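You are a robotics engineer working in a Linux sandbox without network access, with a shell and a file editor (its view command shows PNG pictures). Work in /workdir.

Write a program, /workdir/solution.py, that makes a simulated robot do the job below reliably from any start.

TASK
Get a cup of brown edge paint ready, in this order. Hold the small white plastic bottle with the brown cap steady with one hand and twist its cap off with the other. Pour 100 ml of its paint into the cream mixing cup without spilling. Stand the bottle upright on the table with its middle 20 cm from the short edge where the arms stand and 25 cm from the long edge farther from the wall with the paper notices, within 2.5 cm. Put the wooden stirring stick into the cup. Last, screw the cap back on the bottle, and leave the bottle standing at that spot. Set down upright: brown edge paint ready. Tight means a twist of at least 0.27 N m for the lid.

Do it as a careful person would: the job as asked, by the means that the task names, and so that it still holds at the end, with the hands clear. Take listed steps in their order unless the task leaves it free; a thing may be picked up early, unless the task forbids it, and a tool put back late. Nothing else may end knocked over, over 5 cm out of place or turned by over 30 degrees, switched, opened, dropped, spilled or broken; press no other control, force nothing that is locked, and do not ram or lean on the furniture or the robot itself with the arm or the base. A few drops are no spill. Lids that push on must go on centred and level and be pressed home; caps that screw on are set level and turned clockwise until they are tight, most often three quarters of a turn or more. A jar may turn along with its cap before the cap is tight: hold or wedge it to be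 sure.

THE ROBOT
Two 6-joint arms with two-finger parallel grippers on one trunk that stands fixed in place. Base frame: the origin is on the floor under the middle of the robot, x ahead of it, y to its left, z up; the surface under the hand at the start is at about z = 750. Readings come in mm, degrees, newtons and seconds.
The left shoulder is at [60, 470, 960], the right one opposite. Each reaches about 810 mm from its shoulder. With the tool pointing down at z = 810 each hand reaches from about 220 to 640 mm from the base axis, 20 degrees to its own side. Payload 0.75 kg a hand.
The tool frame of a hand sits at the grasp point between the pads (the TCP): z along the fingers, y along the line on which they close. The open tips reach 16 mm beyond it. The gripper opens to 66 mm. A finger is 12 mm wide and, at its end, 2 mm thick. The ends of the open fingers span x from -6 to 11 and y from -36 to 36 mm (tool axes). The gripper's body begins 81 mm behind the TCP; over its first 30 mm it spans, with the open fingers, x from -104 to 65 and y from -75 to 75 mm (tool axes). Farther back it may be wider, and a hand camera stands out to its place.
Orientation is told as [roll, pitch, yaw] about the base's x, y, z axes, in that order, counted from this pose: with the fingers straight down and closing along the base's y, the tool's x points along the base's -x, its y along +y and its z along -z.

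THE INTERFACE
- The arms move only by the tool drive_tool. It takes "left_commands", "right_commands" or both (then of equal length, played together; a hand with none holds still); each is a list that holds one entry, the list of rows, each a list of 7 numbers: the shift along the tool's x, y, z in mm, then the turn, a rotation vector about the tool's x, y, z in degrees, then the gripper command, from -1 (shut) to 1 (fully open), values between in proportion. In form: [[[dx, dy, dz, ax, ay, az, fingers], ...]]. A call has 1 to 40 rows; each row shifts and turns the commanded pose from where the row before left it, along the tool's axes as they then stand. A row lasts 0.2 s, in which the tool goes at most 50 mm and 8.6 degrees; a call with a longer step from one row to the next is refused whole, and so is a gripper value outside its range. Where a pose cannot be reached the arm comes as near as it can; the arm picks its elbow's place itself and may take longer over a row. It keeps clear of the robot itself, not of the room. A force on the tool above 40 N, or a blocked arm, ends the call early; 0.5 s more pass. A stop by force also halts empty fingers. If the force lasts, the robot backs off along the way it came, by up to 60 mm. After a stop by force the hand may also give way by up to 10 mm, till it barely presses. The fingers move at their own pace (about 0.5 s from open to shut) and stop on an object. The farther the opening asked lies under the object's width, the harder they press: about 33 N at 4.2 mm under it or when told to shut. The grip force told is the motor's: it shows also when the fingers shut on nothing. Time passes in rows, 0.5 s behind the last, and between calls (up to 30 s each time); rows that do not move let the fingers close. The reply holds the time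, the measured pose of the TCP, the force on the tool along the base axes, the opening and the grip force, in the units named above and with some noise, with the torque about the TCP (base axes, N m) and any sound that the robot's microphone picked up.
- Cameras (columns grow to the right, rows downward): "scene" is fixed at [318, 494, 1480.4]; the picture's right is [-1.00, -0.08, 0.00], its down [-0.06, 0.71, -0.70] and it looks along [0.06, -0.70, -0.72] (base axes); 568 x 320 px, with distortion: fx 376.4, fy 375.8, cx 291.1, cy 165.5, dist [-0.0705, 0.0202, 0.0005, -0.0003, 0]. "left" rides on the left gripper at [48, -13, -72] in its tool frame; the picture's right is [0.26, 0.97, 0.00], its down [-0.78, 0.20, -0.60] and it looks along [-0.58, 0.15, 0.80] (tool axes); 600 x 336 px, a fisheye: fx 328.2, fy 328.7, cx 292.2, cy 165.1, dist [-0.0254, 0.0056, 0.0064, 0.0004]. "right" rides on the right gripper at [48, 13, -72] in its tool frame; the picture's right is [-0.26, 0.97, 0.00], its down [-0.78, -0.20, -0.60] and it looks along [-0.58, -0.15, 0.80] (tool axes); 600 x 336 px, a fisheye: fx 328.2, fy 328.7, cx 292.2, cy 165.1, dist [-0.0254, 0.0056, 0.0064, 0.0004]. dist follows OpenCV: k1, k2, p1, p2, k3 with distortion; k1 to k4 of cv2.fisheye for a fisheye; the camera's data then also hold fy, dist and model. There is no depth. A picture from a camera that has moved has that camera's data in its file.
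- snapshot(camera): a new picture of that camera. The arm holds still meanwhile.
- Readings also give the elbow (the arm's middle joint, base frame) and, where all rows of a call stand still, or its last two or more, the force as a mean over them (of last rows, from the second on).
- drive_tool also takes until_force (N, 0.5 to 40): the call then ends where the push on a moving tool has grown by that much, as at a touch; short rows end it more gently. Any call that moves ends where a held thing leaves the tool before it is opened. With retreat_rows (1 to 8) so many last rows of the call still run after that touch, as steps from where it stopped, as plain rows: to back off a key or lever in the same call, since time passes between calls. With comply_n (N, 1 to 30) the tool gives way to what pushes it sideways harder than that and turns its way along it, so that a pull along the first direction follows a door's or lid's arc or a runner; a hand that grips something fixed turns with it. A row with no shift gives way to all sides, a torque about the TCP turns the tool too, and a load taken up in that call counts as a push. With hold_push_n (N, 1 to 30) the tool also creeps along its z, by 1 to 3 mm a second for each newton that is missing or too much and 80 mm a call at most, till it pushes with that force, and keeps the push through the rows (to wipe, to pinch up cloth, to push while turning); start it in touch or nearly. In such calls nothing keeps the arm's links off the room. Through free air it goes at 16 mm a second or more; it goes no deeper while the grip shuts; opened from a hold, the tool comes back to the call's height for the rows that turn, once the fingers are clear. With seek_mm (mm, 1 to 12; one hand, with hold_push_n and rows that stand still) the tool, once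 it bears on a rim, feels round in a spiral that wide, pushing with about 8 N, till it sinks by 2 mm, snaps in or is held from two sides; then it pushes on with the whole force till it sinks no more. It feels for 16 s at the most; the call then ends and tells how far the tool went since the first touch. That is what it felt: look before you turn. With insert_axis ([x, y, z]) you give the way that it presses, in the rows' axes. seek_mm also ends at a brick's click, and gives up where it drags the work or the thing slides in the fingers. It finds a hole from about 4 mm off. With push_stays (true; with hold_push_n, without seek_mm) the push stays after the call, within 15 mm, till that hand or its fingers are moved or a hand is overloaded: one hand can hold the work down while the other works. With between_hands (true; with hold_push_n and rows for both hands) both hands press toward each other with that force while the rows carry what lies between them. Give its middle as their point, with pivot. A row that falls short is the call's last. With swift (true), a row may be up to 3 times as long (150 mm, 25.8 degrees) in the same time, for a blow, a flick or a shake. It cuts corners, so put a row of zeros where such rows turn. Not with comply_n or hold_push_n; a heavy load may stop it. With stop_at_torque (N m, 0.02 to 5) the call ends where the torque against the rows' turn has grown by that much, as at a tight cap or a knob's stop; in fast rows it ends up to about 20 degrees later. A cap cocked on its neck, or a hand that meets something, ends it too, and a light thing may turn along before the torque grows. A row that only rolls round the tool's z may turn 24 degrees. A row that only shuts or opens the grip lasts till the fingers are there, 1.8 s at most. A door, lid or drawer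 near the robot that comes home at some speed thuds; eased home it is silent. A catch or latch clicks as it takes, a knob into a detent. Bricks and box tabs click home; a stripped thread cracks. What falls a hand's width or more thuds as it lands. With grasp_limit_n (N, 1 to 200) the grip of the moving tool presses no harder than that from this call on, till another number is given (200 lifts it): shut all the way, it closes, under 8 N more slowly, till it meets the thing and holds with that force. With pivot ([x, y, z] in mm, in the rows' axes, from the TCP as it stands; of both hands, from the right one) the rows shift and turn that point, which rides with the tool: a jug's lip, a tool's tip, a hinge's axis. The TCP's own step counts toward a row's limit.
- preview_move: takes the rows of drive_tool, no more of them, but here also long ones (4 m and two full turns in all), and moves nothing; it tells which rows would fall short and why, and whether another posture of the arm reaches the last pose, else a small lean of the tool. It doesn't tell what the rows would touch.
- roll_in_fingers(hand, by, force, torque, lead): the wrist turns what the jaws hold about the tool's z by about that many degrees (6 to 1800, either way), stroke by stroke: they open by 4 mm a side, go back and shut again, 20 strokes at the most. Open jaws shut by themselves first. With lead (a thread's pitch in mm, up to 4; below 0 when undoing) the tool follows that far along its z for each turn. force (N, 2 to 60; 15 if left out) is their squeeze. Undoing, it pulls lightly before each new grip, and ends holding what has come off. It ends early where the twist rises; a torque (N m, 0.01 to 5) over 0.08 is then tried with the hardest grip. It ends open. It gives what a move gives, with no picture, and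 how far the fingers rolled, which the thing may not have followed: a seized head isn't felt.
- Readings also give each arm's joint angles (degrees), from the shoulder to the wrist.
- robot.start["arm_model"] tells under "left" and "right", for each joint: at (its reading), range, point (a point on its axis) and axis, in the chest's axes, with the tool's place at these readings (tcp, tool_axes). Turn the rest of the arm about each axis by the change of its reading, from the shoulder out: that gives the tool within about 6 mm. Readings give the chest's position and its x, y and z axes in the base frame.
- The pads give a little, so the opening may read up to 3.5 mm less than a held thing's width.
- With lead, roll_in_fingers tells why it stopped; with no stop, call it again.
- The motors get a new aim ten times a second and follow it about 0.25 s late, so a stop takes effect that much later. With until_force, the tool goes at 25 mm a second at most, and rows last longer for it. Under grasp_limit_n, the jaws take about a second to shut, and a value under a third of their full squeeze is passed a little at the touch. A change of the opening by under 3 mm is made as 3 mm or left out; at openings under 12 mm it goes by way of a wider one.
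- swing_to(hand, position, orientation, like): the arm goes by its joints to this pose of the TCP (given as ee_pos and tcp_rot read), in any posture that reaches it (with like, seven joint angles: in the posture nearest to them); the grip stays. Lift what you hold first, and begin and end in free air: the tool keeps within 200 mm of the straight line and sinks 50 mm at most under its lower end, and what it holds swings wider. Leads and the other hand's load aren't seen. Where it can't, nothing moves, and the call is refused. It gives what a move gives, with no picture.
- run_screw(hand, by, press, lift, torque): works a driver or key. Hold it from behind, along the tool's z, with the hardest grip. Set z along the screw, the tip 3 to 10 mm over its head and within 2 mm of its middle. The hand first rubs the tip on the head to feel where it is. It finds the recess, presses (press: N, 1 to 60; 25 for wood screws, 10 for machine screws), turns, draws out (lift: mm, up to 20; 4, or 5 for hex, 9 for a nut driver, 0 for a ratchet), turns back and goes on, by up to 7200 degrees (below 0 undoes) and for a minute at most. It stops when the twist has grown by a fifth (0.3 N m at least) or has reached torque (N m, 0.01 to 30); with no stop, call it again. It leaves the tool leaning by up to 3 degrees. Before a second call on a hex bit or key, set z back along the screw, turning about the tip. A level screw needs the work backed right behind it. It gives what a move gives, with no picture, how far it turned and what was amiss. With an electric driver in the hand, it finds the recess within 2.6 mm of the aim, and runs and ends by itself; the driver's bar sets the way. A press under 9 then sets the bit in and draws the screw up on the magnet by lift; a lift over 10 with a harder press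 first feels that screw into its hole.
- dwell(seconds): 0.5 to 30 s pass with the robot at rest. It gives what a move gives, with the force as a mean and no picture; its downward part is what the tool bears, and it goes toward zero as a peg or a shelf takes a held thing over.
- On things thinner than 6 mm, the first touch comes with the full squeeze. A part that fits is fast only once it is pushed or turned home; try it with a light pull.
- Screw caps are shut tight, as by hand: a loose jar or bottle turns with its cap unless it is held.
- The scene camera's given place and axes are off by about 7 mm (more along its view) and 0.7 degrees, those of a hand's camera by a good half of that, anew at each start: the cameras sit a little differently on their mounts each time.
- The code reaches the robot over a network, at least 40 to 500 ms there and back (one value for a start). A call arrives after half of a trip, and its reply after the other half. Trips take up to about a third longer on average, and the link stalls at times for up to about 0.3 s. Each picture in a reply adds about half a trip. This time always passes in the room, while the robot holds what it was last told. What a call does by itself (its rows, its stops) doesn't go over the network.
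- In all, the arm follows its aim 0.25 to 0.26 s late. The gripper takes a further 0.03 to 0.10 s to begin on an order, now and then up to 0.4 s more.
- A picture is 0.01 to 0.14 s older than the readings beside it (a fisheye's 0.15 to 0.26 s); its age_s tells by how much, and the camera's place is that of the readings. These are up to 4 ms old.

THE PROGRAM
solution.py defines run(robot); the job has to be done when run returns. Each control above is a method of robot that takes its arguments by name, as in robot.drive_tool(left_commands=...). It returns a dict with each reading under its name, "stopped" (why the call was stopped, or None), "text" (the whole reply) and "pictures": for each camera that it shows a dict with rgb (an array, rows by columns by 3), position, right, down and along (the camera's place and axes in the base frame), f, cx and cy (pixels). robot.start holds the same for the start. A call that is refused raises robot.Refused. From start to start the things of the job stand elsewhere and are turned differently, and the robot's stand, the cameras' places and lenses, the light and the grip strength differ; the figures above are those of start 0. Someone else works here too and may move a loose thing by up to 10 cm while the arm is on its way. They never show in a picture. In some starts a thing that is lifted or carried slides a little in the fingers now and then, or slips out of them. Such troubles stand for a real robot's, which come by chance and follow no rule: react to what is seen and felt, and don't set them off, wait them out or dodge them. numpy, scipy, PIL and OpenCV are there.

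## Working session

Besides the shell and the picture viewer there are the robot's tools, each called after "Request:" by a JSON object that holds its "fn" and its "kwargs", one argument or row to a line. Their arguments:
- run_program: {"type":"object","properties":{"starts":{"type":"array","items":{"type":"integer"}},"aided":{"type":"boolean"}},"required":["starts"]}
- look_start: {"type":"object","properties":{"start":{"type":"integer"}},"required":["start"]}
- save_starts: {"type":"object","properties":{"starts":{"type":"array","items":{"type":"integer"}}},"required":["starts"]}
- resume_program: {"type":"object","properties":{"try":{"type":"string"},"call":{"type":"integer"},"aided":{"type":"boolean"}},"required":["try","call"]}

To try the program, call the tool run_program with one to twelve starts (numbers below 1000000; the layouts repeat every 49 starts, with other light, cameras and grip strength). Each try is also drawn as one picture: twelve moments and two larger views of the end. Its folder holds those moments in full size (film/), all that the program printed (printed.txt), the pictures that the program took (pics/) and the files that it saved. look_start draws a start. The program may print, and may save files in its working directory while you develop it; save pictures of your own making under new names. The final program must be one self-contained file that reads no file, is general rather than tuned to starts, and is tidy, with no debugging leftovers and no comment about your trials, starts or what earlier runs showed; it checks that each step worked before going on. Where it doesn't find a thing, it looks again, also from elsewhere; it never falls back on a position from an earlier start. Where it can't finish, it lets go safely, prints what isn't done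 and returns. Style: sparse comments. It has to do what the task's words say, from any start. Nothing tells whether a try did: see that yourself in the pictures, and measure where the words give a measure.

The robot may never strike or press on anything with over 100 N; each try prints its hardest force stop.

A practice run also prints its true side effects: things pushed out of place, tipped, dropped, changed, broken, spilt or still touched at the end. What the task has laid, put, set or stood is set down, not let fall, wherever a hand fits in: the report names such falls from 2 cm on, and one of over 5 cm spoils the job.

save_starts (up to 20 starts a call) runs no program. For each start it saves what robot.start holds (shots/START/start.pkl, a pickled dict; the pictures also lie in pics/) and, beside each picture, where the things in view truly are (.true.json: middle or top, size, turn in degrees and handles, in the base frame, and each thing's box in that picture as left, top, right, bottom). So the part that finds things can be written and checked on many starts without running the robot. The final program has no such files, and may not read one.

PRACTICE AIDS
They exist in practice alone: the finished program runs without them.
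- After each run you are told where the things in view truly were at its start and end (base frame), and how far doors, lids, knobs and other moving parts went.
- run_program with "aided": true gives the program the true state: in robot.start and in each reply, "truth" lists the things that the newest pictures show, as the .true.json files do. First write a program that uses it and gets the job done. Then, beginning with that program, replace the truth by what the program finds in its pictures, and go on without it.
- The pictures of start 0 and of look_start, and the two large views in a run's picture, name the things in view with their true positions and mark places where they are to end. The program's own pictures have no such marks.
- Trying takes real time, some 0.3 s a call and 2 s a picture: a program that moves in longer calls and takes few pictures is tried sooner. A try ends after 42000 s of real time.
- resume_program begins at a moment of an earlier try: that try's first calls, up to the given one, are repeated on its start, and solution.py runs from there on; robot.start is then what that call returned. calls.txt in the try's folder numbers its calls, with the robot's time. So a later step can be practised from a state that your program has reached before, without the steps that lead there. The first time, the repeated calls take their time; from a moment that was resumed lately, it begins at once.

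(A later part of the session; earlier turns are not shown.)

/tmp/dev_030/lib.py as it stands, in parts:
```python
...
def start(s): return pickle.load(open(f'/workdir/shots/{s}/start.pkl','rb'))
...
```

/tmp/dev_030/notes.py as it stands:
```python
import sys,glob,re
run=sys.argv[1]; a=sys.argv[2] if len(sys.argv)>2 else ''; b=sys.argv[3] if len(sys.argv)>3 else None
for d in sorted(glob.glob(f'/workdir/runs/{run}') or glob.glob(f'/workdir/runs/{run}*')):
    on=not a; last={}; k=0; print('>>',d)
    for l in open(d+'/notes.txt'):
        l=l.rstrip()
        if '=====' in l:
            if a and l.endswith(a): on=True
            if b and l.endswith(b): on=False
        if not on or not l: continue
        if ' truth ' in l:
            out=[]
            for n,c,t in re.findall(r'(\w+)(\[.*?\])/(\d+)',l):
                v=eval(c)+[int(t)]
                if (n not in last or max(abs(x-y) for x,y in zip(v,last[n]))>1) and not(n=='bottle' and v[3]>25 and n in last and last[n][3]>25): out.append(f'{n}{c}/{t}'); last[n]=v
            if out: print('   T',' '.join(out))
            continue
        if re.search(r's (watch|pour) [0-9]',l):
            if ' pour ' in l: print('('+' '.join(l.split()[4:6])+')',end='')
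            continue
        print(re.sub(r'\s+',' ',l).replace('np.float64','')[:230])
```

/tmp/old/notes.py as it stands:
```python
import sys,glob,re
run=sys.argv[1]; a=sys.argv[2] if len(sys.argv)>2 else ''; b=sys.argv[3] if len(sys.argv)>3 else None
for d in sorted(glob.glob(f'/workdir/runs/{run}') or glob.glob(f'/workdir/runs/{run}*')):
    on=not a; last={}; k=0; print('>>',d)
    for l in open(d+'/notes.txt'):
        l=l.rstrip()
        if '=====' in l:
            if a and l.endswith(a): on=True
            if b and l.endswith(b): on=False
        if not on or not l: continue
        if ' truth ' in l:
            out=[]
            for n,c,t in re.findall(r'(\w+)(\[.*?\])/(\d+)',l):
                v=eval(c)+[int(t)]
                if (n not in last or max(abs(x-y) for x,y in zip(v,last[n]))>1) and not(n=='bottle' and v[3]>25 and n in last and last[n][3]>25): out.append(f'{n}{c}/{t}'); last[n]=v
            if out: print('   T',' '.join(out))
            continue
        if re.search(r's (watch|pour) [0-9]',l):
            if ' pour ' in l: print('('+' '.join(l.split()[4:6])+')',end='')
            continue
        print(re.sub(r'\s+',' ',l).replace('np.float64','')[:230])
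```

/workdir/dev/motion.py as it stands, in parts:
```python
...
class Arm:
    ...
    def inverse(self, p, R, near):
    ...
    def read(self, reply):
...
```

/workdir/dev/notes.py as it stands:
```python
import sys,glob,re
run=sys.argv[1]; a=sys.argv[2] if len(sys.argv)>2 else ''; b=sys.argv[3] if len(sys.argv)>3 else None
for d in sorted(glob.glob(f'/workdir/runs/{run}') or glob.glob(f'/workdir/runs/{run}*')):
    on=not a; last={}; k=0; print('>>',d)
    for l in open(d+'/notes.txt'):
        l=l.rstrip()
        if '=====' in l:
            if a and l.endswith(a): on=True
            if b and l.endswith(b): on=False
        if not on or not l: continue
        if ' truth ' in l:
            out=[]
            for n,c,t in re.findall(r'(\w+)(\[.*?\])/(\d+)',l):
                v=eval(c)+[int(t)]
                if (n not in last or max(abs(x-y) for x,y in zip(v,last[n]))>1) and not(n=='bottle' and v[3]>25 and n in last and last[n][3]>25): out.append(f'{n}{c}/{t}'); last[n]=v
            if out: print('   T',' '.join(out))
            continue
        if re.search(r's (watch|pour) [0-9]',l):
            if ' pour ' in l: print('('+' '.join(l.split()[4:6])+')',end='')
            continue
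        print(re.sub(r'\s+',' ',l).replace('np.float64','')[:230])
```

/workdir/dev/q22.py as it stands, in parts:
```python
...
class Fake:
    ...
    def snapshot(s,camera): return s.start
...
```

Request:
{"fn": "run_program", "kwargs": {
  "starts": [34324],
  "aided": true
}}

```text
start 34324: the program ran to its end; ended at 336 s after 271 calls; force stops 0; side effects: brown bottle is still touched; brown bottle/cap is still touched; picture: runs/052_start34324/film.png
truly, at the start (base frame, mm): brown paint bottle middle [433.0, -209.0, 824.0], turned -102.0 degrees; mixing cup middle [518.0, 61.0, 795.0], turned 126.0 degrees; steel table top [880.0, -270.0, 750.0], turned -90.0 degrees; stirring stick middle [347.0, -83.0, 752.0], turned 45.0 degrees; lid middle [433.0, -209.0, 893.0], turned -102.0 degrees; leather tab middle [449.0, -274.0, 751.0], turned -45.0 degrees; leather tab middle [389.0, -322.0, 751.0], turned -40.0 degrees; leather tab middle [432.0, -320.0, 754.0], turned 33.0 degrees; leather tab middle [420.0, -325.0, 752.0], turned 75.0 degrees; leather tab middle [397.0, -336.0, 753.0], turned -79.0 degrees; leather tab middle [469.0, -308.0, 758.0], turned 1.0 degrees; leather tab middle [466.0, -318.0, 756.0], turned -33.0 degrees; leather tab middle [459.0, -327.0, 757.0], turned 5.0 degrees; leather tab middle [296.0, -336.0, 751.0], turned -66.0 degrees; leather tab middle [320.0, -347.0, 751.0], turned -68.0 degrees; leather tab middle [476.0, -303.0, 753.0], turned 3.0 degrees
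truly, at the end (base frame, mm): brown paint bottle middle [452.0, -141.0, 824.0], turned -113.0 degrees; mixing cup middle [518.0, 61.0, 795.0], turned 126.0 degrees; steel table top [880.0, -270.0, 750.0], turned -90.0 degrees; stirring stick middle [347.0, -83.0, 752.0], turned 45.0 degrees; lid middle [226.0, -451.0, 995.0], turned -78.0 degrees; leather tab middle [449.0, -274.0, 751.0], turned -45.0 degrees; leather tab middle [476.0, -303.0, 753.0], turned 3.0 degrees; leather tab middle [469.0, -308.0, 758.0], turned 1.0 degrees; leather tab middle [512.0, -306.0, 752.0], turned 7.0 degrees; leather tab middle [466.0, -318.0, 756.0], turned -33.0 degrees; leather tab middle [485.0, -314.0, 751.0], turned -13.0 degrees; leather tab middle [511.0, -310.0, 756.0], turned 33.0 degrees; leather tab middle [432.0, -320.0, 754.0], turned 33.0 degrees; leather tab middle [522.0, -310.0, 758.0], turned -68.0 degrees; leather tab middle [458.0, -321.0, 752.0], turned 15.0 degrees; leather tab middle [495.0, -320.0, 758.0], turned -39.0 degrees
truly, parts that move: pink paint box flap turns from 0 (shut) to 115 (open) degrees: -0 at the start, -0 to -0 on the way, -0 at the end; pink box roller turns from 0 (shut) to 360 (open) degrees: 0 at the start, 0 to 0 on the way, 0 at the end
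survey 0; make_room 34; uncap 34; uncap: the right hand was stopped: stopped in row 6 (right hand): the held thing left the tool; the commanded pose is now the measured one
pour 175; stand_bottle 259; stand_bottle: enough
stand_bottle: enough
stand_bottle: enough
stand_bottle: enough
give_up 271; give_up: enough
give_up: enough
give_up: enough
give_up: enough
Not done: stand the bottle at its spot
Not done: put the stick into the cup
Not done: screw the cap back on
Not done: leave the bottle at its spot
```

```bash
cd /workdir; cp dev/final_050.py.txt solution.py; python dev/notes.py runs/052_start34324 60 180 | cut -c1-330 | head -70
```

```text
(no output)
```

```bash
cd /workdir; cat dev/notes.py; ls runs/052_start34324; grep -v truth runs/052_start34324/notes.txt | cut -c1-330 | sed -n 1,90p
```

```text
import sys,glob,re
run=sys.argv[1]; a=sys.argv[2] if len(sys.argv)>2 else ''; b=sys.argv[3] if len(sys.argv)>3 else None
for d in sorted(glob.glob(f'/workdir/runs/{run}') or glob.glob(f'/workdir/runs/{run}*')):
    on=not a; last={}; k=0; print('>>',d)
    for l in open(d+'/notes.txt'):
        l=l.rstrip()
        if '=====' in l:
            if a and l.endswith(a): on=True
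            if b and l.endswith(b): on=False
        if not on or not l: continue
        if ' truth ' in l:
            out=[]
            for n,c,t in re.findall(r'(\w+)(\[.*?\])/(\d+)',l):
                v=eval(c)+[int(t)]
                if (n not in last or max(abs(x-y) for x,y in zip(v,last[n]))>1) and not(n=='bottle' and v[3]>25 and n in last and last[n][3]>25): out.append(f'{n}{c}/{t}'); last[n]=v
            if out: print('   T',' '.join(out))
            continue
        if re.search(r's (watch|pour) [0-9]',l):
            if ' pour ' in l: print('('+' '.join(l.split()[4:6])+')',end='')
            continue
        print(re.sub(r'\s+',' ',l).replace('np.float64','')[:230])
calls.txt
film
film.png
log.pkl
marks.pkl
notes.txt
pics
printed.txt
solution.py
#0 0s ===== survey
#1 0s learn scene bottle True [-429.8  187.6    0.    -0.3   -0.3] 2.4
#2 0s learn scene cup True [-514.8  -71.9    0.     0.3    0. ] 3.0
#3 6s plan look 20 gap 50 [-23.  36.  66. -41.  82.  61.]
#5 11s learn left bottle True [-13.3  25.8   4.1  -0.7  -0.7] 2.5
#5 11s learn left cup True [ 0.6 -6.2 -2.2 -0.8 -0.1] 1.7
#5 11s plan look 22 gap 50 [-16.  45.  78. -81.  86.  -4.]
#7 15s learn left bottle True [-2.2  7.2 -4.4 -1.1  0.3] 2.2
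#7 15s learn left cup True [ 1.4 -1.9 -2.6 -0.4  0.1] 1.5
#7 15s plan look 22 gap 50 [ -16.   55.   57.  -81.   77. -102.]
#9 19s learn left bottle True [ 1.2  3.2 -0.8 -0.8  0.9] 1.2
#9 19s learn left cup True [-1.6 -0.1 -4.  -0.3  1.3] 5.8
#9 19s plan look 33 gap 50 [ -82.   45.   51. -117.  -82.  -79.]
#13 29s learn left bottle True [ 6.8 -0.3 -4.5  0.4 -0.5] 4.7
#13 29s learn left cup True [ 3.9  2.4 -7.   1.4 -0.6] 5.2
#13 29s dq 4 [ 0.1  0.  -0.3  0.3  1.5  0.2] [0.7 0.2 0.4 0.1 0.2 0.5]
#13 29s plan look 7 gap 50 [-45.   5. 108. -48.  59. -75.]
#17 40s corner [249.   116.54  -0.18  -0.06] 38 40
#17 40s plan look 6 gap 50 [-63.  47.  57.   4. 102.  25.]
#19 46s corner [250.65 112.01  -0.04  -0.15] 40 36
#19 46s learn left table True [-250.6 -112.     0.     0.1] 0.9
#20 51s plan look 16 gap 50 [ 18.   1. 113.  62.  37. 121.]
#22 57s learn right bottle True [-8.2 -0.  -6.6  2.5  0.8] 2.4
#22 57s learn right cup True [13.8  0.2 -1.1  0.7 -0.5] 3.7
#22 57s plan look 16 gap 50 [ 11.   2. 121.  57.  59. -56.]
#24 64s learn right bottle True [-0.1 -1.9 -2.8  1.2 -0.3] 1.3
#24 64s learn right cup True [ 4.5  5.6 -3.3 -1.  -0.5] 2.0
#24 64s plan look 22 gap 50 [  10.   10.  106.   43.   53. -136.]
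#26 68s learn right bottle True [-1.6  0.1 -0.9 -0.2 -0.4] 1.3
#26 68s learn right cup True [-1.2  6.9 -3.2  1.1  0.4] 2.0
#26 68s plan look 27 gap 50 [ 46.  -0. 158.  -3. -55. 119.]
#30 79s learn right bottle True [ 0.5 -1.7 -1.3  0.7 -0.4] 1.1
#30 79s learn right cup True [ 5.5  6.  -5.1  0.6  0.8] 3.1
#30 79s dq 4 [ 1.4  0.3  0.  -2.8 -0.8  1.1] [0.2 0.4 0.4 0.3 0.3 0.5]
#34 88s learn scene bottle True [ 1.2 -5.4  0.  -0.2 -0.2] 0.5
#34 88s learn scene cup True [-0.8  3.8  0.   0.1  0.1] 0.4
#34 88s survey [ 434.07 -208.31  898.  ] [517.09  64.25 840.  ] [251.92 111.67   0.28] [ 453.13 -137.36  898.  ] 0
#34 88s ===== make_room
#34 88s ===== uncap
#35 88s plan the cap 3 gap 40 [34. 24. 87.  3. 69. 91.]
#37 94s learn right bottle True [ 2.3 -2.4 -0.3 -1.3  0.2] 2.8
#37 94s sight right [ 432.03 -208.14  899.39] [0.02 1.53] 0.85 tool [ 5.06 -0.04 69.41] dq [ 1.3  0.1  0.1 -3.  -0.7  1.3]
#43 100s cap [ 432.03 -208.14  936.39] [-0.7  -0.24 -1.78] [33.91 21.62 84.04  3.02 75.07 90.89] [ 0.02  0.13  0.14  0.01 -0.02  0.05] [ 0.15 -0.94 -0.99  0.08  0.47  0.03] [[-0.17  0.09 -0.17 -0.15 -0.45 -0.18]
 [ 0.12  0.98  0.85 -0.04  0.44 -0.05]]
#45 101s learn right bottle True [ 0.2 -0.6 -2.1 -0.5  0.3] 1.8
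#45 101s sight right [ 432.8  -207.98  899.73] [0.28 0.47] 0.92 tool [-0.73  0.88 34.59] dq [ 1.3  0.2  0.1 -3.  -0.7  1.3]
#50 106s cap [ 432.8  -207.98  901.73] [0.57 0.34 0.2 ] [33.81 23.98 86.76  3.01 70.09 90.85] [-0.01  0.33 -0.57  0.01  0.6   0.04] [-0.09 -2.19 -0.28  0.11 -0.15 -0.26] [[-0.17  0.3  -0.25 -0.15 -0.03 -0.18]
 [ 0.09  2.19  0.45 -0.04  0.44  0.31]]
#52 107s learn right bottle True [ 0.  -0.4 -0.6 -0.1  0.4] 0.6
#52 107s sight right [ 433.23 -208.09  898.49] [0.37 0.14] 0.84 tool [-0.58 -0.84  3.81] dq [ 1.3  0.2  0.  -3.  -0.7  1.3]
#58 112s cap [ 433.23 -208.09  900.49] [-0.21 -0.34 -0.58] [33.75 23.75 87.53  3.01 69.26 90.75] [-0.02 -0.    0.12  0.01 -0.08  0.01] [-0.03 -0.13 -0.61  0.09 -0.36  0.03] [[-0.25  0.13 -0.15 -0.15 -0.03 -0.18]
 [ 0.04  2.42  0.57 -0.04  0.38  0.31]]
#60 113s learn right bottle True [-0.  -0.3 -0.8 -0.3  0.3] 0.7
#60 113s sight right [ 433.44 -207.89  898.63] [0.29 0.25] 0.9 tool [0.45 0.26 1.13] dq [ 1.3  0.2 -0.  -3.  -0.7  1.3]
#62 115s closed right 32.3
#62 115s plan carry the bottle 7 gap 40 [39. 23. 85.  3. 72. 96.]
#63 117s STOPPED drive_tool stopped in row 6 (right hand): the held thing left the tool; the commanded pose is now the measured one
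#63 117s TROUBLE ncap
    self.hold_bottle()
    ~~~~~~~~~~~~~~~~^^
  File "solution.py", line 1569, in hold_bottle
    self.carry_by_cap(self.work_spot())
    ~~~~~~~~~~~~~~~~~^^^^^^^^^^^^^^^^^^
  File "solution.py", line 1492, in carry_by_cap
    self.carry(arm, place)
    ~~~~~~~~~~^^^^^^^^^^^^
  File "solution.py", line 1461, in carry
    self.check(arm, arm.follow(path[:-1], speed=18, turn=4))
    ~~~~~~~~~~^^^^^^^^^^^^^^^^^^^^^^^^^^^^^^^^^^^^^^^^^^^^^^
  File "solution.py", line 973, in check
    raise Stuck(f"the {arm.name} hand was stopped: {stopped}")
<run_path>.Stuck: the right hand was stopped: stopped in row 6 (right hand): the held thing left the tool; the commanded pose is now the measured one

#72 128s learn scene bottle True [ 0.6 -4.4  0.  -0.3 -0.2] 0.3
#73 128s plan the cap -2 gap 40 [34. 24. 87.  3. 69. 87.]
#75 134s learn right bottle True [ 0.8 -0.3 -1.8 -0.7  0.2] 0.9
#75 134s sight right [ 432.74 -206.85  899.69] [0.13 0.71] 0.87 tool [-0.03 -0.57 82.23] dq [ 1.3  0.3 -0.  -3.  -0.8  1.3]
#80 139s cap [ 432.74 -206.85  936.69] [0.16 0.58 0.16] [33.92 21.43 83.76  3.1  75.08 86.52] [ 0.01 -0.1   0.12  0.1  -0.29 -0.23] [ 0.09 -1.35  0.16  0.06  0.4   0.28] [[-0.26 -0.96 -0.2  -0.09 -0.4  -0.4 ]
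 [-0.08  1.38  0.59  0.55  0.07 -0.05]]
#82 140s learn right bottle True [ 0.  -0.3 -1.5 -0.4  0.2] 1.1
#82 140s sight right [ 433.12 -206.81  899.36] [0.2  0.38] 0.92 tool [-0.09  0.32 36.8 ] dq [ 1.3  0.3 -0.  -3.  -0.8  1.4]
#87 146s cap [ 433.12 -206.81  901.36] [-0.42 -0.22 -0.76] [33.94 23.67 87.42  2.87 69.43 86.82] [ 0.06 -0.04  0.22 -0.13 -0.2   0.1 ] [ 0.29 -1.34  0.04  0.21  0.13 -0.05] [[-0.39 -1.01 -0.15 -0.17 -0.4  -0.54]
 [-0.08  1.55  0.73  0.55  0.15  0.02]]
#89 146s learn right bottle True [-0.3  0.  -0.4 -0.2  0.3] 0.4
#89 146s sight right [ 433.62 -207.01  898.29] [0.24 0.21] 0.85 tool [-0.47  1.06  1.66] dq [ 1.3  0.3 -0.1 -3.  -0.8  1.4]
#97 153s cap [ 433.62 -207.01  900.29] [-0.77  0.4   1.29] [33.83 23.58 87.36  3.19 69.5  86.8 ] [ 0.01 -0.24  0.13  0.2  -0.01  0.15] [ 0.    1.35 -0.98  0.06  0.46  0.4 ] [[-0.4  -1.28 -0.15 -0.28 -0.45 -0.55]
 [-0.01  1.11  0.85  0.31  0.15  0.02]]
#99 154s learn right bottle True [-0.   0.1  0.  -0.1  0.3] 0.3
#99 154s sight right [ 433.56 -207.03  898.02] [0.27 0.11] 0.84 tool [-0.33 -0.1   2.88] dq [ 1.3  0.3 -0.1 -3.  -0.8  1.4]
#101 157s closed right 32.0
```

```bash
cd /workdir; grep -v truth runs/052_start34324/notes.txt | cut -c1-260 | sed -n 90,150p; python - <<'E'
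import json,numpy as np
np.set_printoptions(precision=2,suppress=True)
for n in (108,116,127,138,148,159,170,181,184,188,199,210,220,231,241,252,255):
    j=json.load(open(f'/workdir/runs/051_start34324/pics/{n}_right.json'))
    print(n,np.array(j['position']),np.array(j['along']))
E
sed -n 95,190p runs/051_start34324/calls.txt | tr '\n' ';' | cut -c1-2500
```

```text
#101 157s closed right 32.0
#101 157s plan carry the bottle 0 gap 40 [ 39.  23.  85.   3.  72. 104.]
#108 166s down 20 [  0.3  -2.3 -15. ] [ 8.  6. 18.]
#113 170s learn right bottle True [-0.3 -0.1 -2.  -0.5  0.3] 1.5
#113 170s sight right [ 409.9  -173.3   899.88] [0.3  0.49] 0.9 tool [-0.83  0.06 52.66] dq [ 1.3  0.3 -0.1 -3.  -0.9  1.4]
#115 176s plan the bottle 31 gap 40 [-63.  65.  61. -12. -29.  10.]
#119 186s learn left bottle True [ 1.3 -2.5  4.3  3.2  3.4] 4.3
#119 186s sight left [ 408.41 -171.73  894.87] [ 3.38 -3.03] 0.64 tool [-46.93  -2.01  77.51] dq [ 0.2  0.  -0.4  0.3  1.4 -0. ]
#120 186s learn scene cup True [-0.5  3.3  0.  -0.   0.1] 0.4
#127 192s learn left bottle True [ 0.3  0.3 -2.5  0.3 -0.3] 2.0
#127 192s sight left [ 409.97 -174.17  899.79] [-0.21 -0.3 ] 0.65 tool [-77.54  -1.47  38.74] dq [ 0.2  0.1 -0.4  0.3  1.4 -0.1]
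#136 200s learn left bottle True [ 1.2  0.  -1.3 -0.2 -0.7] 2.0
#136 200s sight left [ 408.86 -173.41  898.87] [-0.56  0.19] 0.64 tool [-77.77  -1.25  11.08] dq [ 0.2  0.1 -0.4  0.3  1.5 -0.2]
#144 208s closed left 51.0
#144 208s plan the cap 5 gap 40 [ 39.  24.  87.   3.  70. 159.]
#146 211s learn right bottle True [-1.2 -0.8 -1.4 -1.1  2. ] 2.5
#146 211s sight right [ 410.21 -172.54  899.45] [1.96 1.12] 0.85 tool [ 4.24  0.79 72.61] dq [ 1.4  0.3 -0.1 -3.  -0.9  1.4]
#151 216s cap [ 410.21 -172.54  936.45] [ 0.18 -0.42 -1.12] [ 38.94  22.27  82.64   2.96  75.98 158.39] [-0.04  0.21 -0.11 -0.03  0.16 -0.21] [ 0.14 -1.26 -0.74  0.18  0.29  0.26] [[-0.35 -1.1  -0.15 -0.18 -0.41 -0.55]
 [-0.07  1.19  0.85  0.55  0.   -0.05]]
#153 217s learn right bottle True [ 0.2  2.2 -0.1  0.2  1.1] 4.3
#153 217s sight right [ 409.69 -175.18  898.11] [ 0.97 -0.15] 0.92 tool [-2.03 -0.73 37.5 ] dq [ 1.4  0.4 -0.1 -3.1 -0.9  1.4]
#156 221s cap [ 409.69 -175.18  900.11] [ 0.5  -0.12 -0.22] [ 38.68  23.87  87.2    3.09  69.51 158.28] [-0.06  0.01  0.03  0.03 -0.14 -0.08] [ 0.46 -1.2   0.28  0.15 -0.22  0.42] [[-0.4  -0.93 -0.28 -0.18 -0.41 -0.55]
 [-0.1   1.23  0.85  0.55  0.29 -0.05]]
#158 222s learn right bottle True [0.2 1.2 0.2 0.4 0.7] 2.2
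#158 222s sight right [ 409.71 -175.31  897.85] [ 0.67 -0.33] 0.7 tool [-0.09 -0.97  2.24] dq [ 1.4  0.4 -0.2 -3.1 -0.9  1.4]
#165 228s cap [ 409.71 -175.31  899.85] [-0.84  0.54  0.28] [ 38.8   23.86  87.19   3.21  69.76 158.76] [ 0.08  0.   -0.06  0.1   0.18  0.45] [ 0.02 -0.13 -0.65  0.16  0.23  0.1 ] [[-0.36 -0.93 -0.15 -0.21 -0.45 -0.55]
 [-0.02  1.23  0.67  0.3   0.29 -0.05]]
#167 229s learn right bottle True [-0.   0.4  0.1  0.3  0.6] 1.0
#167 229s sight right [ 410.02 -174.99  897.9 ] [ 0.54 -0.27] 0.77 tool [0.2  0.46 2.81] dq [ 1.4  0.4 -0.2 -3.2 -0.9  1.5]
#168 230s cap width 32.0
#172 242s pulled [ 0.48 -0.04  7.91] 0.0
#173 244s pulled [-0.82 -1.19 15.52] 0.0
#175 246s learn right bottle True [ 0.1  0.2 -0.8  0.4 -0.9] 1.2
#175 246s sight right [ 409.63 -174.99  898.7 ] [-0.88 -0.35] 0.78 tool [ 1.21 -0.88 61.67] dq [ 1.4  0.4 -0.2 -3.1 -0.9  1.5]
#175 246s ===== pour
#176 246s learn scene cup True [-0.5  2.1  0.   0.2  0.2] 0.2
#176 246s pour way [90. 78. 65. 60. 60. 44. 40. 34. 27. 20. 16. 16.] 26 28 40 (300, 210, 20) [-47.  44. 104.   6. -59. -89.] [ 34.  48.  46.  25.  49. 121.]
#180 258s learn right cup True [-1.7  4.1 -2.9  1.1  0.7] 6.7
#180 258s rim (([517.14,  61.28, 842.92]), ([ 0.61, -1.  ]), ([516.05,  63.83, 840.  ]), np.float64(1.0))
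#182 262s bottle in hand [-1.59  1.29  0.11 -0.11  0.34] 0.76 [-71.91   0.57 -13.12]
#184 266s bottle in hand [-0.39  0.75  0.1  -0.28  0.05] 0.68 [-71.91   0.57 -13.12]
#187 268s watch 0 [0.3 0.  0.3] 0.98 0.79 [ 0. 36.]
#187 268s cup from lip [ 0.38 -2.02  2.98]
#189 270s bottle in hand [-0.56  1.18 -0.72 -0.39 -0.23] 0.8 [-71.91   0.57 -13.12]
#193 273s watch 0 [0.5 0.4 0.4] 0.96 0.83 [ 0. 36.]
#193 273s cup from lip [2.94 0.21 1.78]
#195 274s bottle in hand [-0.05  0.88 -0.43 -0.4   0.14] 0.72 [-71.91   0.57 -13.12]
#198 276s watch 0 [0.4 0.3 0.3] 0.95 0.85 [ 0. 36.]
#198 276s cup from lip [ 0.88 -0.77  1.  ]
#198 276s pour 276.4 52 0.0 0.0
#200 278s watch 0 [0.4 0.3 0.3] 0.91 0.83 [ 0. 36.]
#200 278s pour 277.9 55 0 0.0
#202 279s watch 0 [0.5 0.1 0.2] 0.88 0.79 [ 0. 36.]
#202 279s pour 279.3 58 0 0.0
#204 281s watch 0 [0.6 0.2 0.1] 0.86 0.69 [ 0. 36.]
#204 281s pour 280.7 61 0 0.0
#206 282s watch 0 [0.5 0.2 0.2] 0.82 0.7 [ 0. 36.]
#206 282s pour 282.2 64 0 0.0
#208 284s watch 0 [0.4 0.2 0.3] 0.82 0.63 [ 0. 36.]
#208 284s pour 283.6 67 0 0.0
#210 285s watch 0 [0.5 0.2 0.4] 0.81 0.77 [ 0.01 36.  ]
108 [ 446.9 -144.5 1046. ] [-0.45 -0.39 -0.8 ]
116 [ 445.3 -145.8 1007.2] [-0.46 -0.39 -0.8 ]
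127 [ 446.5 -148.6  975.8] [-0.46 -0.39 -0.8 ]
138 [ 446.4 -148.3  975.3] [-0.46 -0.39 -0.8 ]
148 [ 446.4 -148.3  974.8] [-0.46 -0.39 -0.8 ]
159 [ 446.3 -148.3  974.7] [-0.46 -0.39 -0.8 ]
170 [ 446.3 -148.4  973.8] [-0.45 -0.38 -0.8 ]
181 [ 448.2 -147.9  974.9] [-0.47 -0.39 -0.8 ]
184 [ 443.4 -144.3 1046.1] [-0.45 -0.39 -0.8 ]
188 [ 445.5 -144.  1015.3] [-0.46 -0.38 -0.8 ]
199 [ 447.3 -148.1  974.9] [-0.46 -0.39 -0.8 ]
210 [ 447.1 -148.3  975.3] [-0.46 -0.38 -0.8 ]
220 [ 447.3 -148.2  975.5] [-0.46 -0.38 -0.8 ]
231 [ 447.  -148.8  976.2] [-0.46 -0.38 -0.8 ]
241 [ 446.9 -148.3  972.9] [-0.46 -0.38 -0.8 ]
252 [ 447.  -148.2  973.9] [-0.46 -0.38 -0.8 ]
255 [ 441.4 -146.3 1043.6] [-0.46 -0.38 -0.8 ]
95 164.4 s drive_tool;96 165.2 s drive_tool;97 166.0 s drive_tool;98 166.8 s drive_tool;99 167.6 s drive_tool;100 168.4 s drive_tool;101 169.2 s drive_tool;102 170.0 s drive_tool;103 170.8 s drive_tool;104 170.9 s snapshot;105 171.9 s drive_tool;106 172.7 s drive_tool;107 173.6 s drive_tool;108 174.4 s drive_tool;109 175.2 s drive_tool;110 175.9 s drive_tool;111 176.7 s drive_tool;112 177.5 s drive_tool;113 178.3 s drive_tool;114 178.4 s snapshot;115 179.4 s drive_tool;116 180.2 s drive_tool;117 181.0 s drive_tool;118 181.8 s drive_tool;119 182.6 s drive_tool;120 183.4 s drive_tool;121 184.2 s drive_tool;122 185.0 s drive_tool;123 185.8 s drive_tool;124 185.9 s snapshot;125 186.9 s drive_tool;126 187.8 s drive_tool;127 188.5 s drive_tool;128 189.3 s drive_tool;129 190.1 s drive_tool;130 191.0 s drive_tool;131 191.8 s drive_tool;132 192.6 s drive_tool;133 193.4 s drive_tool;134 193.5 s snapshot;135 194.5 s drive_tool;136 195.3 s drive_tool;137 196.1 s drive_tool;138 196.9 s drive_tool;139 197.7 s drive_tool;140 198.5 s drive_tool;141 199.2 s drive_tool;142 200.0 s drive_tool;143 200.8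 s drive_tool;144 200.9 s snapshot;145 201.9 s drive_tool;146 202.8 s drive_tool;147 203.5 s drive_tool;148 204.3 s drive_tool;149 205.1 s drive_tool;150 205.9 s drive_tool;151 206.7 s drive_tool;152 207.7 s drive_tool;153 208.5 s drive_tool;154 208.6 s snapshot;155 210.8 s drive_tool;156 211.6 s drive_tool;157 211.8 s snapshot;158 213.7 s drive_tool;159 214.7 s drive_tool;160 215.5 s drive_tool;161 215.6 s snapshot;162 217.8 s drive_tool;163 218.6 s drive_tool;164 219.4 s drive_tool;165 220.4 s drive_tool;166 221.2 s drive_tool;167 222.0 s drive_tool;168 222.8 s drive_tool;169 223.6 s drive_tool;170 224.4 s drive_tool;171 224.5 s snapshot;172 225.4 s drive_tool;173 226.2 s drive_tool;174 227.1 s drive_tool;175 227.8 s drive_tool;176 228.6 s drive_tool;177 229.4 s drive_tool;178 230.2 s drive_tool;179 231.1 s drive_tool;180 231.9 s drive_tool;181 232.0 s snapshot;182 233.0 s drive_tool;183 233.8 s drive_tool;184 234.6 s drive_tool;185 235.4 s drive_tool;186 236.2 s drive_tool;187 237.1 s drive_tool;188 237.9 s drive_tool;189 238.7 s drive_tool;190 239.5 s drive_tool;
```

```bash
cd /workdir; cat > dev/q30.py <<'E'
import json,numpy as np,sys,pickle,glob
np.set_printoptions(precision=2,suppress=True,linewidth=200)
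exec(open('/workdir/dev/final_050.py.txt').read())
st=pickle.load(open('/workdir/runs/052_start34324/log.pkl','rb'))[0][2]
class Rb: start=st
a=Arm(Rb,'right')
c=st['pictures']['right']; C0=np.array([c['right'],c['down'],c['along']]).T
mount=a.R.T@C0; at=a.R.T@(np.array(c['position'])-a.p); print(at)
for n in (108,116,127,138,148,159,170,181,184,188,199,210,220,231,241,252,255,1768,1778,1788,1798,1809,1819,1829):
    j=json.load(open(f'/workdir/runs/051_start34324/pics/{n}_right.json'))
    R=np.array([j['right'],j['down'],j['along']]).T@mount.T; p=np.array(j['position'])-R@at
    print(n,p,a.inverse(p,R,np.array([39,23,87,3,70,160.])))
E
python dev/q30.py; grep -n "reach_cap\|wrist" dev/steps.py dev/finish.py
```

```text
[ 48.11  13.11 -72.05]
108 [ 408.46 -176.82  974.2 ] [ 38.84  20.33  78.58   2.85  81.55 159.01]
116 [ 406.65 -178.12  935.51] [ 38.95  21.61  84.15   2.69  74.8  159.33]
127 [ 407.43 -180.93  904.35] [ 38.64  23.46  87.46   2.69  69.9  159.19]
138 [ 407.51 -180.42  903.67] [ 38.59  23.46  87.62   2.92  69.56 158.8 ]
148 [ 407.35 -180.34  903.21] [ 38.58  23.51  87.63   3.01  69.55 158.83]
159 [ 407.28 -180.33  903.08] [ 38.59  23.49  87.68   2.99  69.49 158.86]
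170 [ 407.88 -180.19  901.76] [ 38.59  23.38  88.13   2.94  68.67 158.7 ]
181 [ 408.85 -179.87  903.44] [ 38.57  23.83  87.05   2.85  69.93 159.36]
184 [ 404.92 -176.1   974.1 ] [ 39.11  19.7   79.58   3.03  80.92 159.48]
188 [ 406.61 -175.16  943.23] [ 38.92  21.28  83.17   3.44  75.68 159.3 ]
199 [ 408.31 -179.98  903.2 ] [ 38.57  23.6   87.48   2.93  69.48 159.05]
210 [ 408.43 -179.9   903.31] [ 38.55  23.41  87.77   2.98  69.04 158.95]
220 [ 408.68 -179.76  903.46] [ 38.55  23.42  87.72   2.98  69.04 158.96]
231 [ 408.05 -180.08  904.22] [ 38.52  23.27  87.81   3.09  69.14 159.23]
241 [ 407.64 -179.82  901.19] [ 38.51  23.66  87.8    3.26  69.09 158.93]
252 [ 407.97 -179.94  902.15] [ 38.53  23.61  87.69   3.11  69.22 158.85]
255 [ 402.13 -177.58  971.8 ] [ 38.86  19.33  80.62   3.8   80.5  159.02]
1768 [ 404.16 -176.96  946.76] [ 38.96  21.14  82.69   3.37  77.21 157.94]
1778 [ 408.65 -182.84  903.2 ] [ 38.34  23.93  86.95   2.71  70.63 157.92]
1788 [ 410.55 -182.1   904.92] [ 38.29  23.96  86.54   2.66  70.7  157.79]
1798 [ 410.56 -182.13  903.98] [ 38.34  24.06  86.57   2.52  70.62 158.12]
1809 [ 411.36 -181.51  903.7 ] [ 38.32  24.11  86.54   2.57  70.37 158.55]
1819 [ 412.85 -180.56  902.99] [ 38.33  24.42  86.18   2.49  70.33 157.85]
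1829 [ 413.13 -180.68  903.72] [ 38.33  24.33  86.16   2.43  70.33 158.32]
dev/steps.py:28:    def cap_grasps(self, cap, leans, wrist=None):
dev/steps.py:36:                    yield lean + (0 if wrist is None else 3 * abs(q[5] - wrist)), poses, R
dev/steps.py:106:    def reach_cap(self, leans, wrist=None):
dev/steps.py:111:            path, R = self.plan(arm, self.cap_grasps(self.mouth + CAP_SEAT * UP, leans, wrist), "the cap", touching=("bottle", "arm"))
dev/steps.py:186:        self.reach_cap((0, 15, 30, 45))
dev/steps.py:319:            self.reach_cap((0,), 160)
dev/finish.py:274:        """Grip the seated cap anew, so that the wrist turns it about its own axis."""
```

```bash
cd /workdir; cat > solution.py <<'E'
import numpy as np
def show(tag,r):
    print(tag,{k:v for k,v in r.items() if k not in('pictures','text','truth') and not k.startswith('chest')})
def run(robot):
    show('start',robot.start)
    from scipy.spatial.transform import Rotation as Ro
    R=Ro.from_euler('xyz',robot.start['right_tcp_rot'],degrees=True).as_matrix()@np.diag([-1.,1,-1])
    def rows(d,n=1): return [[[*map(float,R.T@np.array(d)/n),0,0,0,1]]*n]
    print(robot.preview_move(right_commands=rows([-5,6,0]))['text'][:900])
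    for d in ([-2,2.4,0],[-2,2.4,0],[-2,2.4,0],[0,0,15],[0,0,0]):
        r=robot.drive_tool(right_commands=rows(d,2)); show(str(d),r)
    robot.snapshot(camera='scene')
E
```

```text
(no output)
```

Request:
{"fn": "resume_program", "kwargs": {
  "try": "051_start34324",
  "call": 104,
  "aided": true
}}

```text
start 34324: the program ran to its end; ended at 176 s after 7 calls; force stops 0; side effects: brown bottle is still touched; picture: runs/053_start34324/film.png
truly, at the start (base frame, mm): brown paint bottle middle [433.0, -209.0, 824.0], turned -102.0 degrees; mixing cup middle [518.0, 61.0, 795.0], turned 126.0 degrees; steel table top [880.0, -270.0, 750.0], turned -90.0 degrees; stirring stick middle [347.0, -83.0, 752.0], turned 45.0 degrees; lid middle [433.0, -209.0, 893.0], turned -102.0 degrees; leather tab middle [449.0, -274.0, 751.0], turned -45.0 degrees; leather tab middle [389.0, -322.0, 751.0], turned -40.0 degrees; leather tab middle [432.0, -320.0, 754.0], turned 33.0 degrees; leather tab middle [420.0, -325.0, 752.0], turned 75.0 degrees; leather tab middle [397.0, -336.0, 753.0], turned -79.0 degrees; leather tab middle [469.0, -308.0, 758.0], turned 1.0 degrees; leather tab middle [466.0, -318.0, 756.0], turned -33.0 degrees; leather tab middle [459.0, -327.0, 757.0], turned 5.0 degrees; leather tab middle [296.0, -336.0, 751.0], turned -66.0 degrees; leather tab middle [320.0, -347.0, 751.0], turned -68.0 degrees; leather tab middle [476.0, -303.0, 753.0], turned 3.0 degrees
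truly, at the end (base frame, mm): brown paint bottle middle [408.0, -178.0, 825.0], turned -103.0 degrees; mixing cup middle [518.0, 61.0, 795.0], turned 126.0 degrees; steel table top [880.0, -270.0, 750.0], turned -90.0 degrees; stirring stick middle [347.0, -83.0, 752.0], turned 45.0 degrees; lid middle [407.0, -178.0, 894.0], turned -103.0 degrees; leather tab middle [449.0, -274.0, 751.0], turned -45.0 degrees; leather tab middle [469.0, -308.0, 758.0], turned 1.0 degrees; leather tab middle [476.0, -303.0, 753.0], turned 3.0 degrees; leather tab middle [432.0, -320.0, 754.0], turned 33.0 degrees; leather tab middle [389.0, -322.0, 751.0], turned -40.0 degrees; leather tab middle [420.0, -325.0, 752.0], turned 75.0 degrees; leather tab middle [459.0, -327.0, 757.0], turned 5.0 degrees; leather tab middle [485.0, -314.0, 751.0], turned -13.0 degrees; leather tab middle [397.0, -336.0, 753.0], turned -79.0 degrees; leather tab middle [495.0, -320.0, 758.0], turned -39.0 degrees; leather tab middle [512.0, -306.0, 752.0], turned 7.0 degrees
truly, parts that move: pink paint box flap turns from 0 (shut) to 115 (open) degrees: -0 at the start, -0 to -0 on the way, -0 at the end; pink box roller turns from 0 (shut) to 360 (open) degrees: 0 at the start, 0 to 0 on the way, 0 at the end
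right_grip_width': 65.3, 'right_gripper_force': 0.0, 'right_joint angles': [38.6, 23.5, 0.0, 87.5, 2.4, 69.7, 159.4], 'right_elbow': [196.0, -361.1, 1210.8], "right joints allow a turn about the tool's z of": [10.0, -330.0]}
[-2, 2.4, 0] {'stopped': None, 'clock': 174.2, 'left_ee_pos': [409.5, -179.6, 830.7], 'left_tcp_rot': [-1.0, -76.8, -59.7], 'left_ft_force': [-2.1, 5.0, -0.6], 'left_torque': [-0.84, -0.39, -0.17], 'left_grip_width': 50.7, 'left_gripper_force': 31.9, 'left_joint angles': [62.1, 62.9, 0.0, 60.9, 3.8, -20.7, -3.0], 'left_elbow': [198.0, 210.0, 1042.9], 'right_ee_pos': [407.7, -182.1, 904.2], 'right_tcp_rot': [-2.2, -0.1, -121.9], 'right_ft_force': [4.9, -6.6, -0.5], 'right_torque': [0.58, 0.17, 0.06], 'right_grip_width': 64.9, 'right_gripper_force': 0.1, 'right_joint angles': [38.7, 23.5, 0.0, 87.6, 2.2, 69.7, 159.8], 'right_elbow': [196.0, -361.1, 1210.8], "right joints allow a turn about the tool's z of": [10.0, -330.0]}
[0, 0, 15] {'stopped': None, 'clock': 175.2, 'left_ee_pos': [408.2, -180.4, 830.8], 'left_tcp_rot': [-0.8, -76.9, -60.0], 'left_ft_force': [-0.9, 2.5, -0.8], 'left_torque': [-0.38, -0.21, -0.19], 'left_grip_width': 50.7, 'left_gripper_force': 32.6, 'left_joint angles': [62.2, 62.9, 0.0, 60.9, 3.8, -20.8, -3.1], 'left_elbow': [197.0, 209.9, 1043.0], 'right_ee_pos': [405.0, -182.9, 909.0], 'right_tcp_rot': [-2.6, -1.3, -122.1], 'right_ft_force': [-0.8, -8.0, -9.0], 'right_torque': [0.55, -0.21, -0.03], 'right_grip_width': 65.3, 'right_gripper_force': 0.1, 'right_joint angles': [38.9, 23.5, 0.0, 86.6, 2.1, 71.9, 160.3], 'right_elbow': [194.9, -361.0, 1210.9], "right joints allow a turn about the tool's z of": [10.0, -330.0]}
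[0, 0, 0] {'stopped': None, 'clock': 176.2, 'left_ee_pos': [408.2, -180.3, 830.8], 'left_tcp_rot': [-0.8, -76.9, -60.0], 'left_ft_force': [-0.3, 2.5, -0.2], 'left_mean force': [-1.03, 3.01, -0.1], 'left_torque': [-0.45, -0.21, -0.11], 'left_grip_width': 50.7, 'left_gripper_force': 31.9, 'left_joint angles': [62.2, 62.9, 0.0, 60.9, 3.8, -20.8, -3.1], 'left_elbow': [197.0, 209.9, 1043.0], 'right_ee_pos': [405.2, -182.6, 909.5], 'right_tcp_rot': [-2.5, -1.2, -122.1], 'right_ft_force': [3.5, -6.6, -9.4], 'right_mean force': [2.13, -6.99, -9.52], 'right_torque': [0.46, -0.13, -0.01], 'right_grip_width': 65.3, 'right_gripper_force': 0.0, 'right_joint angles': [38.9, 23.4, 0.0, 86.5, 2.1, 72.0, 160.3], 'right_elbow': [195.2, -361.0, 1212.0], "right joints allow a turn about the tool's z of": [10.0, -330.0]}
```

```bash
cd /workdir; cp dev/final_050.py.txt solution.py; cut -c1-900 runs/053_start34324/printed.txt | head -14; ls runs/053_start34324/pics runs/053_start34324/film
```

```text
start {'stopped': None, 'clock': 170.9, 'left_ee_pos': [408.8, -180.0, 831.5], 'left_tcp_rot': [-1.1, -76.9, -59.7], 'left_ft_force': [-0.7, 1.6, -0.6], 'left_torque': [-0.33, -0.1, 0.11], 'left_grip_width': 50.7, 'left_gripper_force': 32.1, 'left_joint angles': [62.1, 62.9, 0.0, 60.9, 3.8, -20.7, -3.0], 'left_elbow': [198.1, 209.9, 1044.1], 'right_ee_pos': [408.0, -181.8, 904.3], 'right_tcp_rot': [-2.6, 0.1, -121.4], 'right_ft_force': [11.2, 6.5, 0.4], 'right_torque': [-0.1, 0.26, -0.03], 'right_grip_width': 65.6, 'right_gripper_force': 0.1, 'right_joint angles': [38.5, 23.5, 0.0, 87.5, 2.7, 69.7, 159.0], 'right_elbow': [196.0, -361.1, 1210.8], 'taken': '', 'arm_model': {'left': {'at': [61.05, 22.87, 0.0, 52.51, -0.03, 105.38, 60.94], 'range': [[-175.0, 175.0], [-104.0, 70.0], [0.0, 0.0], [2.0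, 178.0], [-175.0, 175.0], [-105.0, 126.0], [-175.0, 175.0]], 'point': [[60.0, 470.0, -48.0], [
every row is in reach
[-2, 2.4, 0] {'stopped': None, 'clock': 172.2, 'left_ee_pos': [408.7, -180.0, 831.3], 'left_tcp_rot': [-1.0, -76.9, -59.8], 'left_ft_force': [-2.0, 2.8, -0.4], 'left_torque': [-0.51, -0.23, -0.11], 'left_grip_width': 50.7, 'left_gripper_force': 32.6, 'left_joint angles': [62.1, 62.9, 0.0, 60.9, 3.8, -20.7, -3.0], 'left_elbow': [198.1, 209.9, 1044.1], 'right_ee_pos': [407.8, -181.9, 904.2], 'right_tcp_rot': [-2.5, 0.1, -121.5], 'right_ft_force': [5.6, -1.1, -1.2], 'right_torque': [0.27, 0.13, 0.09], 'right_grip_width': 65.6, 'right_gripper_force': 0.1, 'right_joint angles': [38.6, 23.5, 0.0, 87.5, 2.6, 69.7, 159.1], 'right_elbow': [196.0, -361.1, 1210.8], "right joints allow a turn about the tool's z of": [10.0, -330.0]}
[-2, 2.4, 0] {'stopped': None, 'clock': 173.2, 'left_ee_pos': [408.9, -179.9, 831.2], 'left_tcp_rot': [-1.0, -76.8, -59.7], 'left_ft_force': [-2.5, 3.8, -0.6], 'left_torque': [-0.66, -0.33, -0.09], 'left_grip_width': 50.7, 'left_gripper_force': 32.3, 'left_joint angles': [62.1, 62.9, 0.0, 60.9, 3.8, -20.7, -3.0], 'left_elbow': [198.1, 209.9, 1044.1], 'right_ee_pos': [407.8, -182.0, 904.2], 'right_tcp_rot': [-2.4, 0.0, -121.7], 'right_ft_force': [10.2, 0.6, 0.1], 'right_torque': [0.31, 0.3, 0.12], 'right_grip_width': 65.3, 'right_gripper_force': 0.0, 'right_joint angles': [38.6, 23.5, 0.0, 87.5, 2.4, 69.7, 159.4], 'right_elbow': [196.0, -361.1, 1210.8], "right joints allow a turn about the tool's z of": [10.0, -330.0]}
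[-2, 2.4, 0] {'stopped': None, 'clock': 174.2, 'left_ee_pos': [409.5, -179.6, 830.7], 'left_tcp_rot': [-1.0, -76.8, -59.7], 'left_ft_force': [-2.1, 5.0, -0.6], 'left_torque': [-0.84, -0.39, -0.17], 'left_grip_width': 50.7, 'left_gripper_force': 31.9, 'left_joint angles': [62.1, 62.9, 0.0, 60.9, 3.8, -20.7, -3.0], 'left_elbow': [198.0, 210.0, 1042.9], 'right_ee_pos': [407.7, -182.1, 904.2], 'right_tcp_rot': [-2.2, -0.1, -121.9], 'right_ft_force': [4.9, -6.6, -0.5], 'right_torque': [0.58, 0.17, 0.06], 'right_grip_width': 64.9, 'right_gripper_force': 0.1, 'right_joint angles': [38.7, 23.5, 0.0, 87.6, 2.2, 69.7, 159.8], 'right_elbow': [196.0, -361.1, 1210.8], "right joints allow a turn about the tool's z of": [10.0, -330.0]}
[0, 0, 15] {'stopped': None, 'clock': 175.2, 'left_ee_pos': [408.2, -180.4, 830.8], 'left_tcp_rot': [-0.8, -76.9, -60.0], 'left_ft_force': [-0.9, 2.5, -0.8], 'left_torque': [-0.38, -0.21, -0.19], 'left_grip_width': 50.7, 'left_gripper_force': 32.6, 'left_joint angles': [62.2, 62.9, 0.0, 60.9, 3.8, -20.8, -3.1], 'left_elbow': [197.0, 209.9, 1043.0], 'right_ee_pos': [405.0, -182.9, 909.0], 'right_tcp_rot': [-2.6, -1.3, -122.1], 'right_ft_force': [-0.8, -8.0, -9.0], 'right_torque': [0.55, -0.21, -0.03], 'right_grip_width': 65.3, 'right_gripper_force': 0.1, 'right_joint angles': [38.9, 23.5, 0.0, 86.6, 2.1, 71.9, 160.3], 'right_elbow': [194.9, -361.0, 1210.9], "right joints allow a turn about the tool's z of": [10.0, -330.0]}
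[0, 0, 0] {'stopped': None, 'clock': 176.2, 'left_ee_pos': [408.2, -180.3, 830.8], 'left_tcp_rot': [-0.8, -76.9, -60.0], 'left_ft_force': [-0.3, 2.5, -0.2], 'left_mean force': [-1.03, 3.01, -0.1], 'left_torque': [-0.45, -0.21, -0.11], 'left_grip_width': 50.7, 'left_gripper_force': 31.9, 'left_joint angles': [62.2, 62.9, 0.0, 60.9, 3.8, -20.8, -3.1], 'left_elbow': [197.0, 209.9, 1043.0], 'right_ee_pos': [405.2, -182.6, 909.5], 'right_tcp_rot': [-2.5, -1.2, -122.1], 'right_ft_force': [3.5, -6.6, -9.4], 'right_mean force': [2.13, -6.99, -9.52], 'right_torque': [0.46, -0.13, -0.01], 'right_grip_width': 65.3, 'right_gripper_force': 0.0, 'right_joint angles': [38.9, 23.4, 0.0, 86.5, 2.1, 72.0, 160.3], 'right_elbow': [195.2, -361.0, 1212.0], "right joints allow a turn about the tool's z of": [10.0, -330.0]}
runs/053_start34324/film:
00_0s.png
01_12s.png
02_34s.png
03_45s.png
04_62s.png
05_84s.png
06_98s.png
07_115s.png
08_133s.png
09_149s.png
10_176s.png
11_176s.png

runs/053_start34324/pics:
128_right.json
128_right.png
136_scene.json
136_scene.png
```

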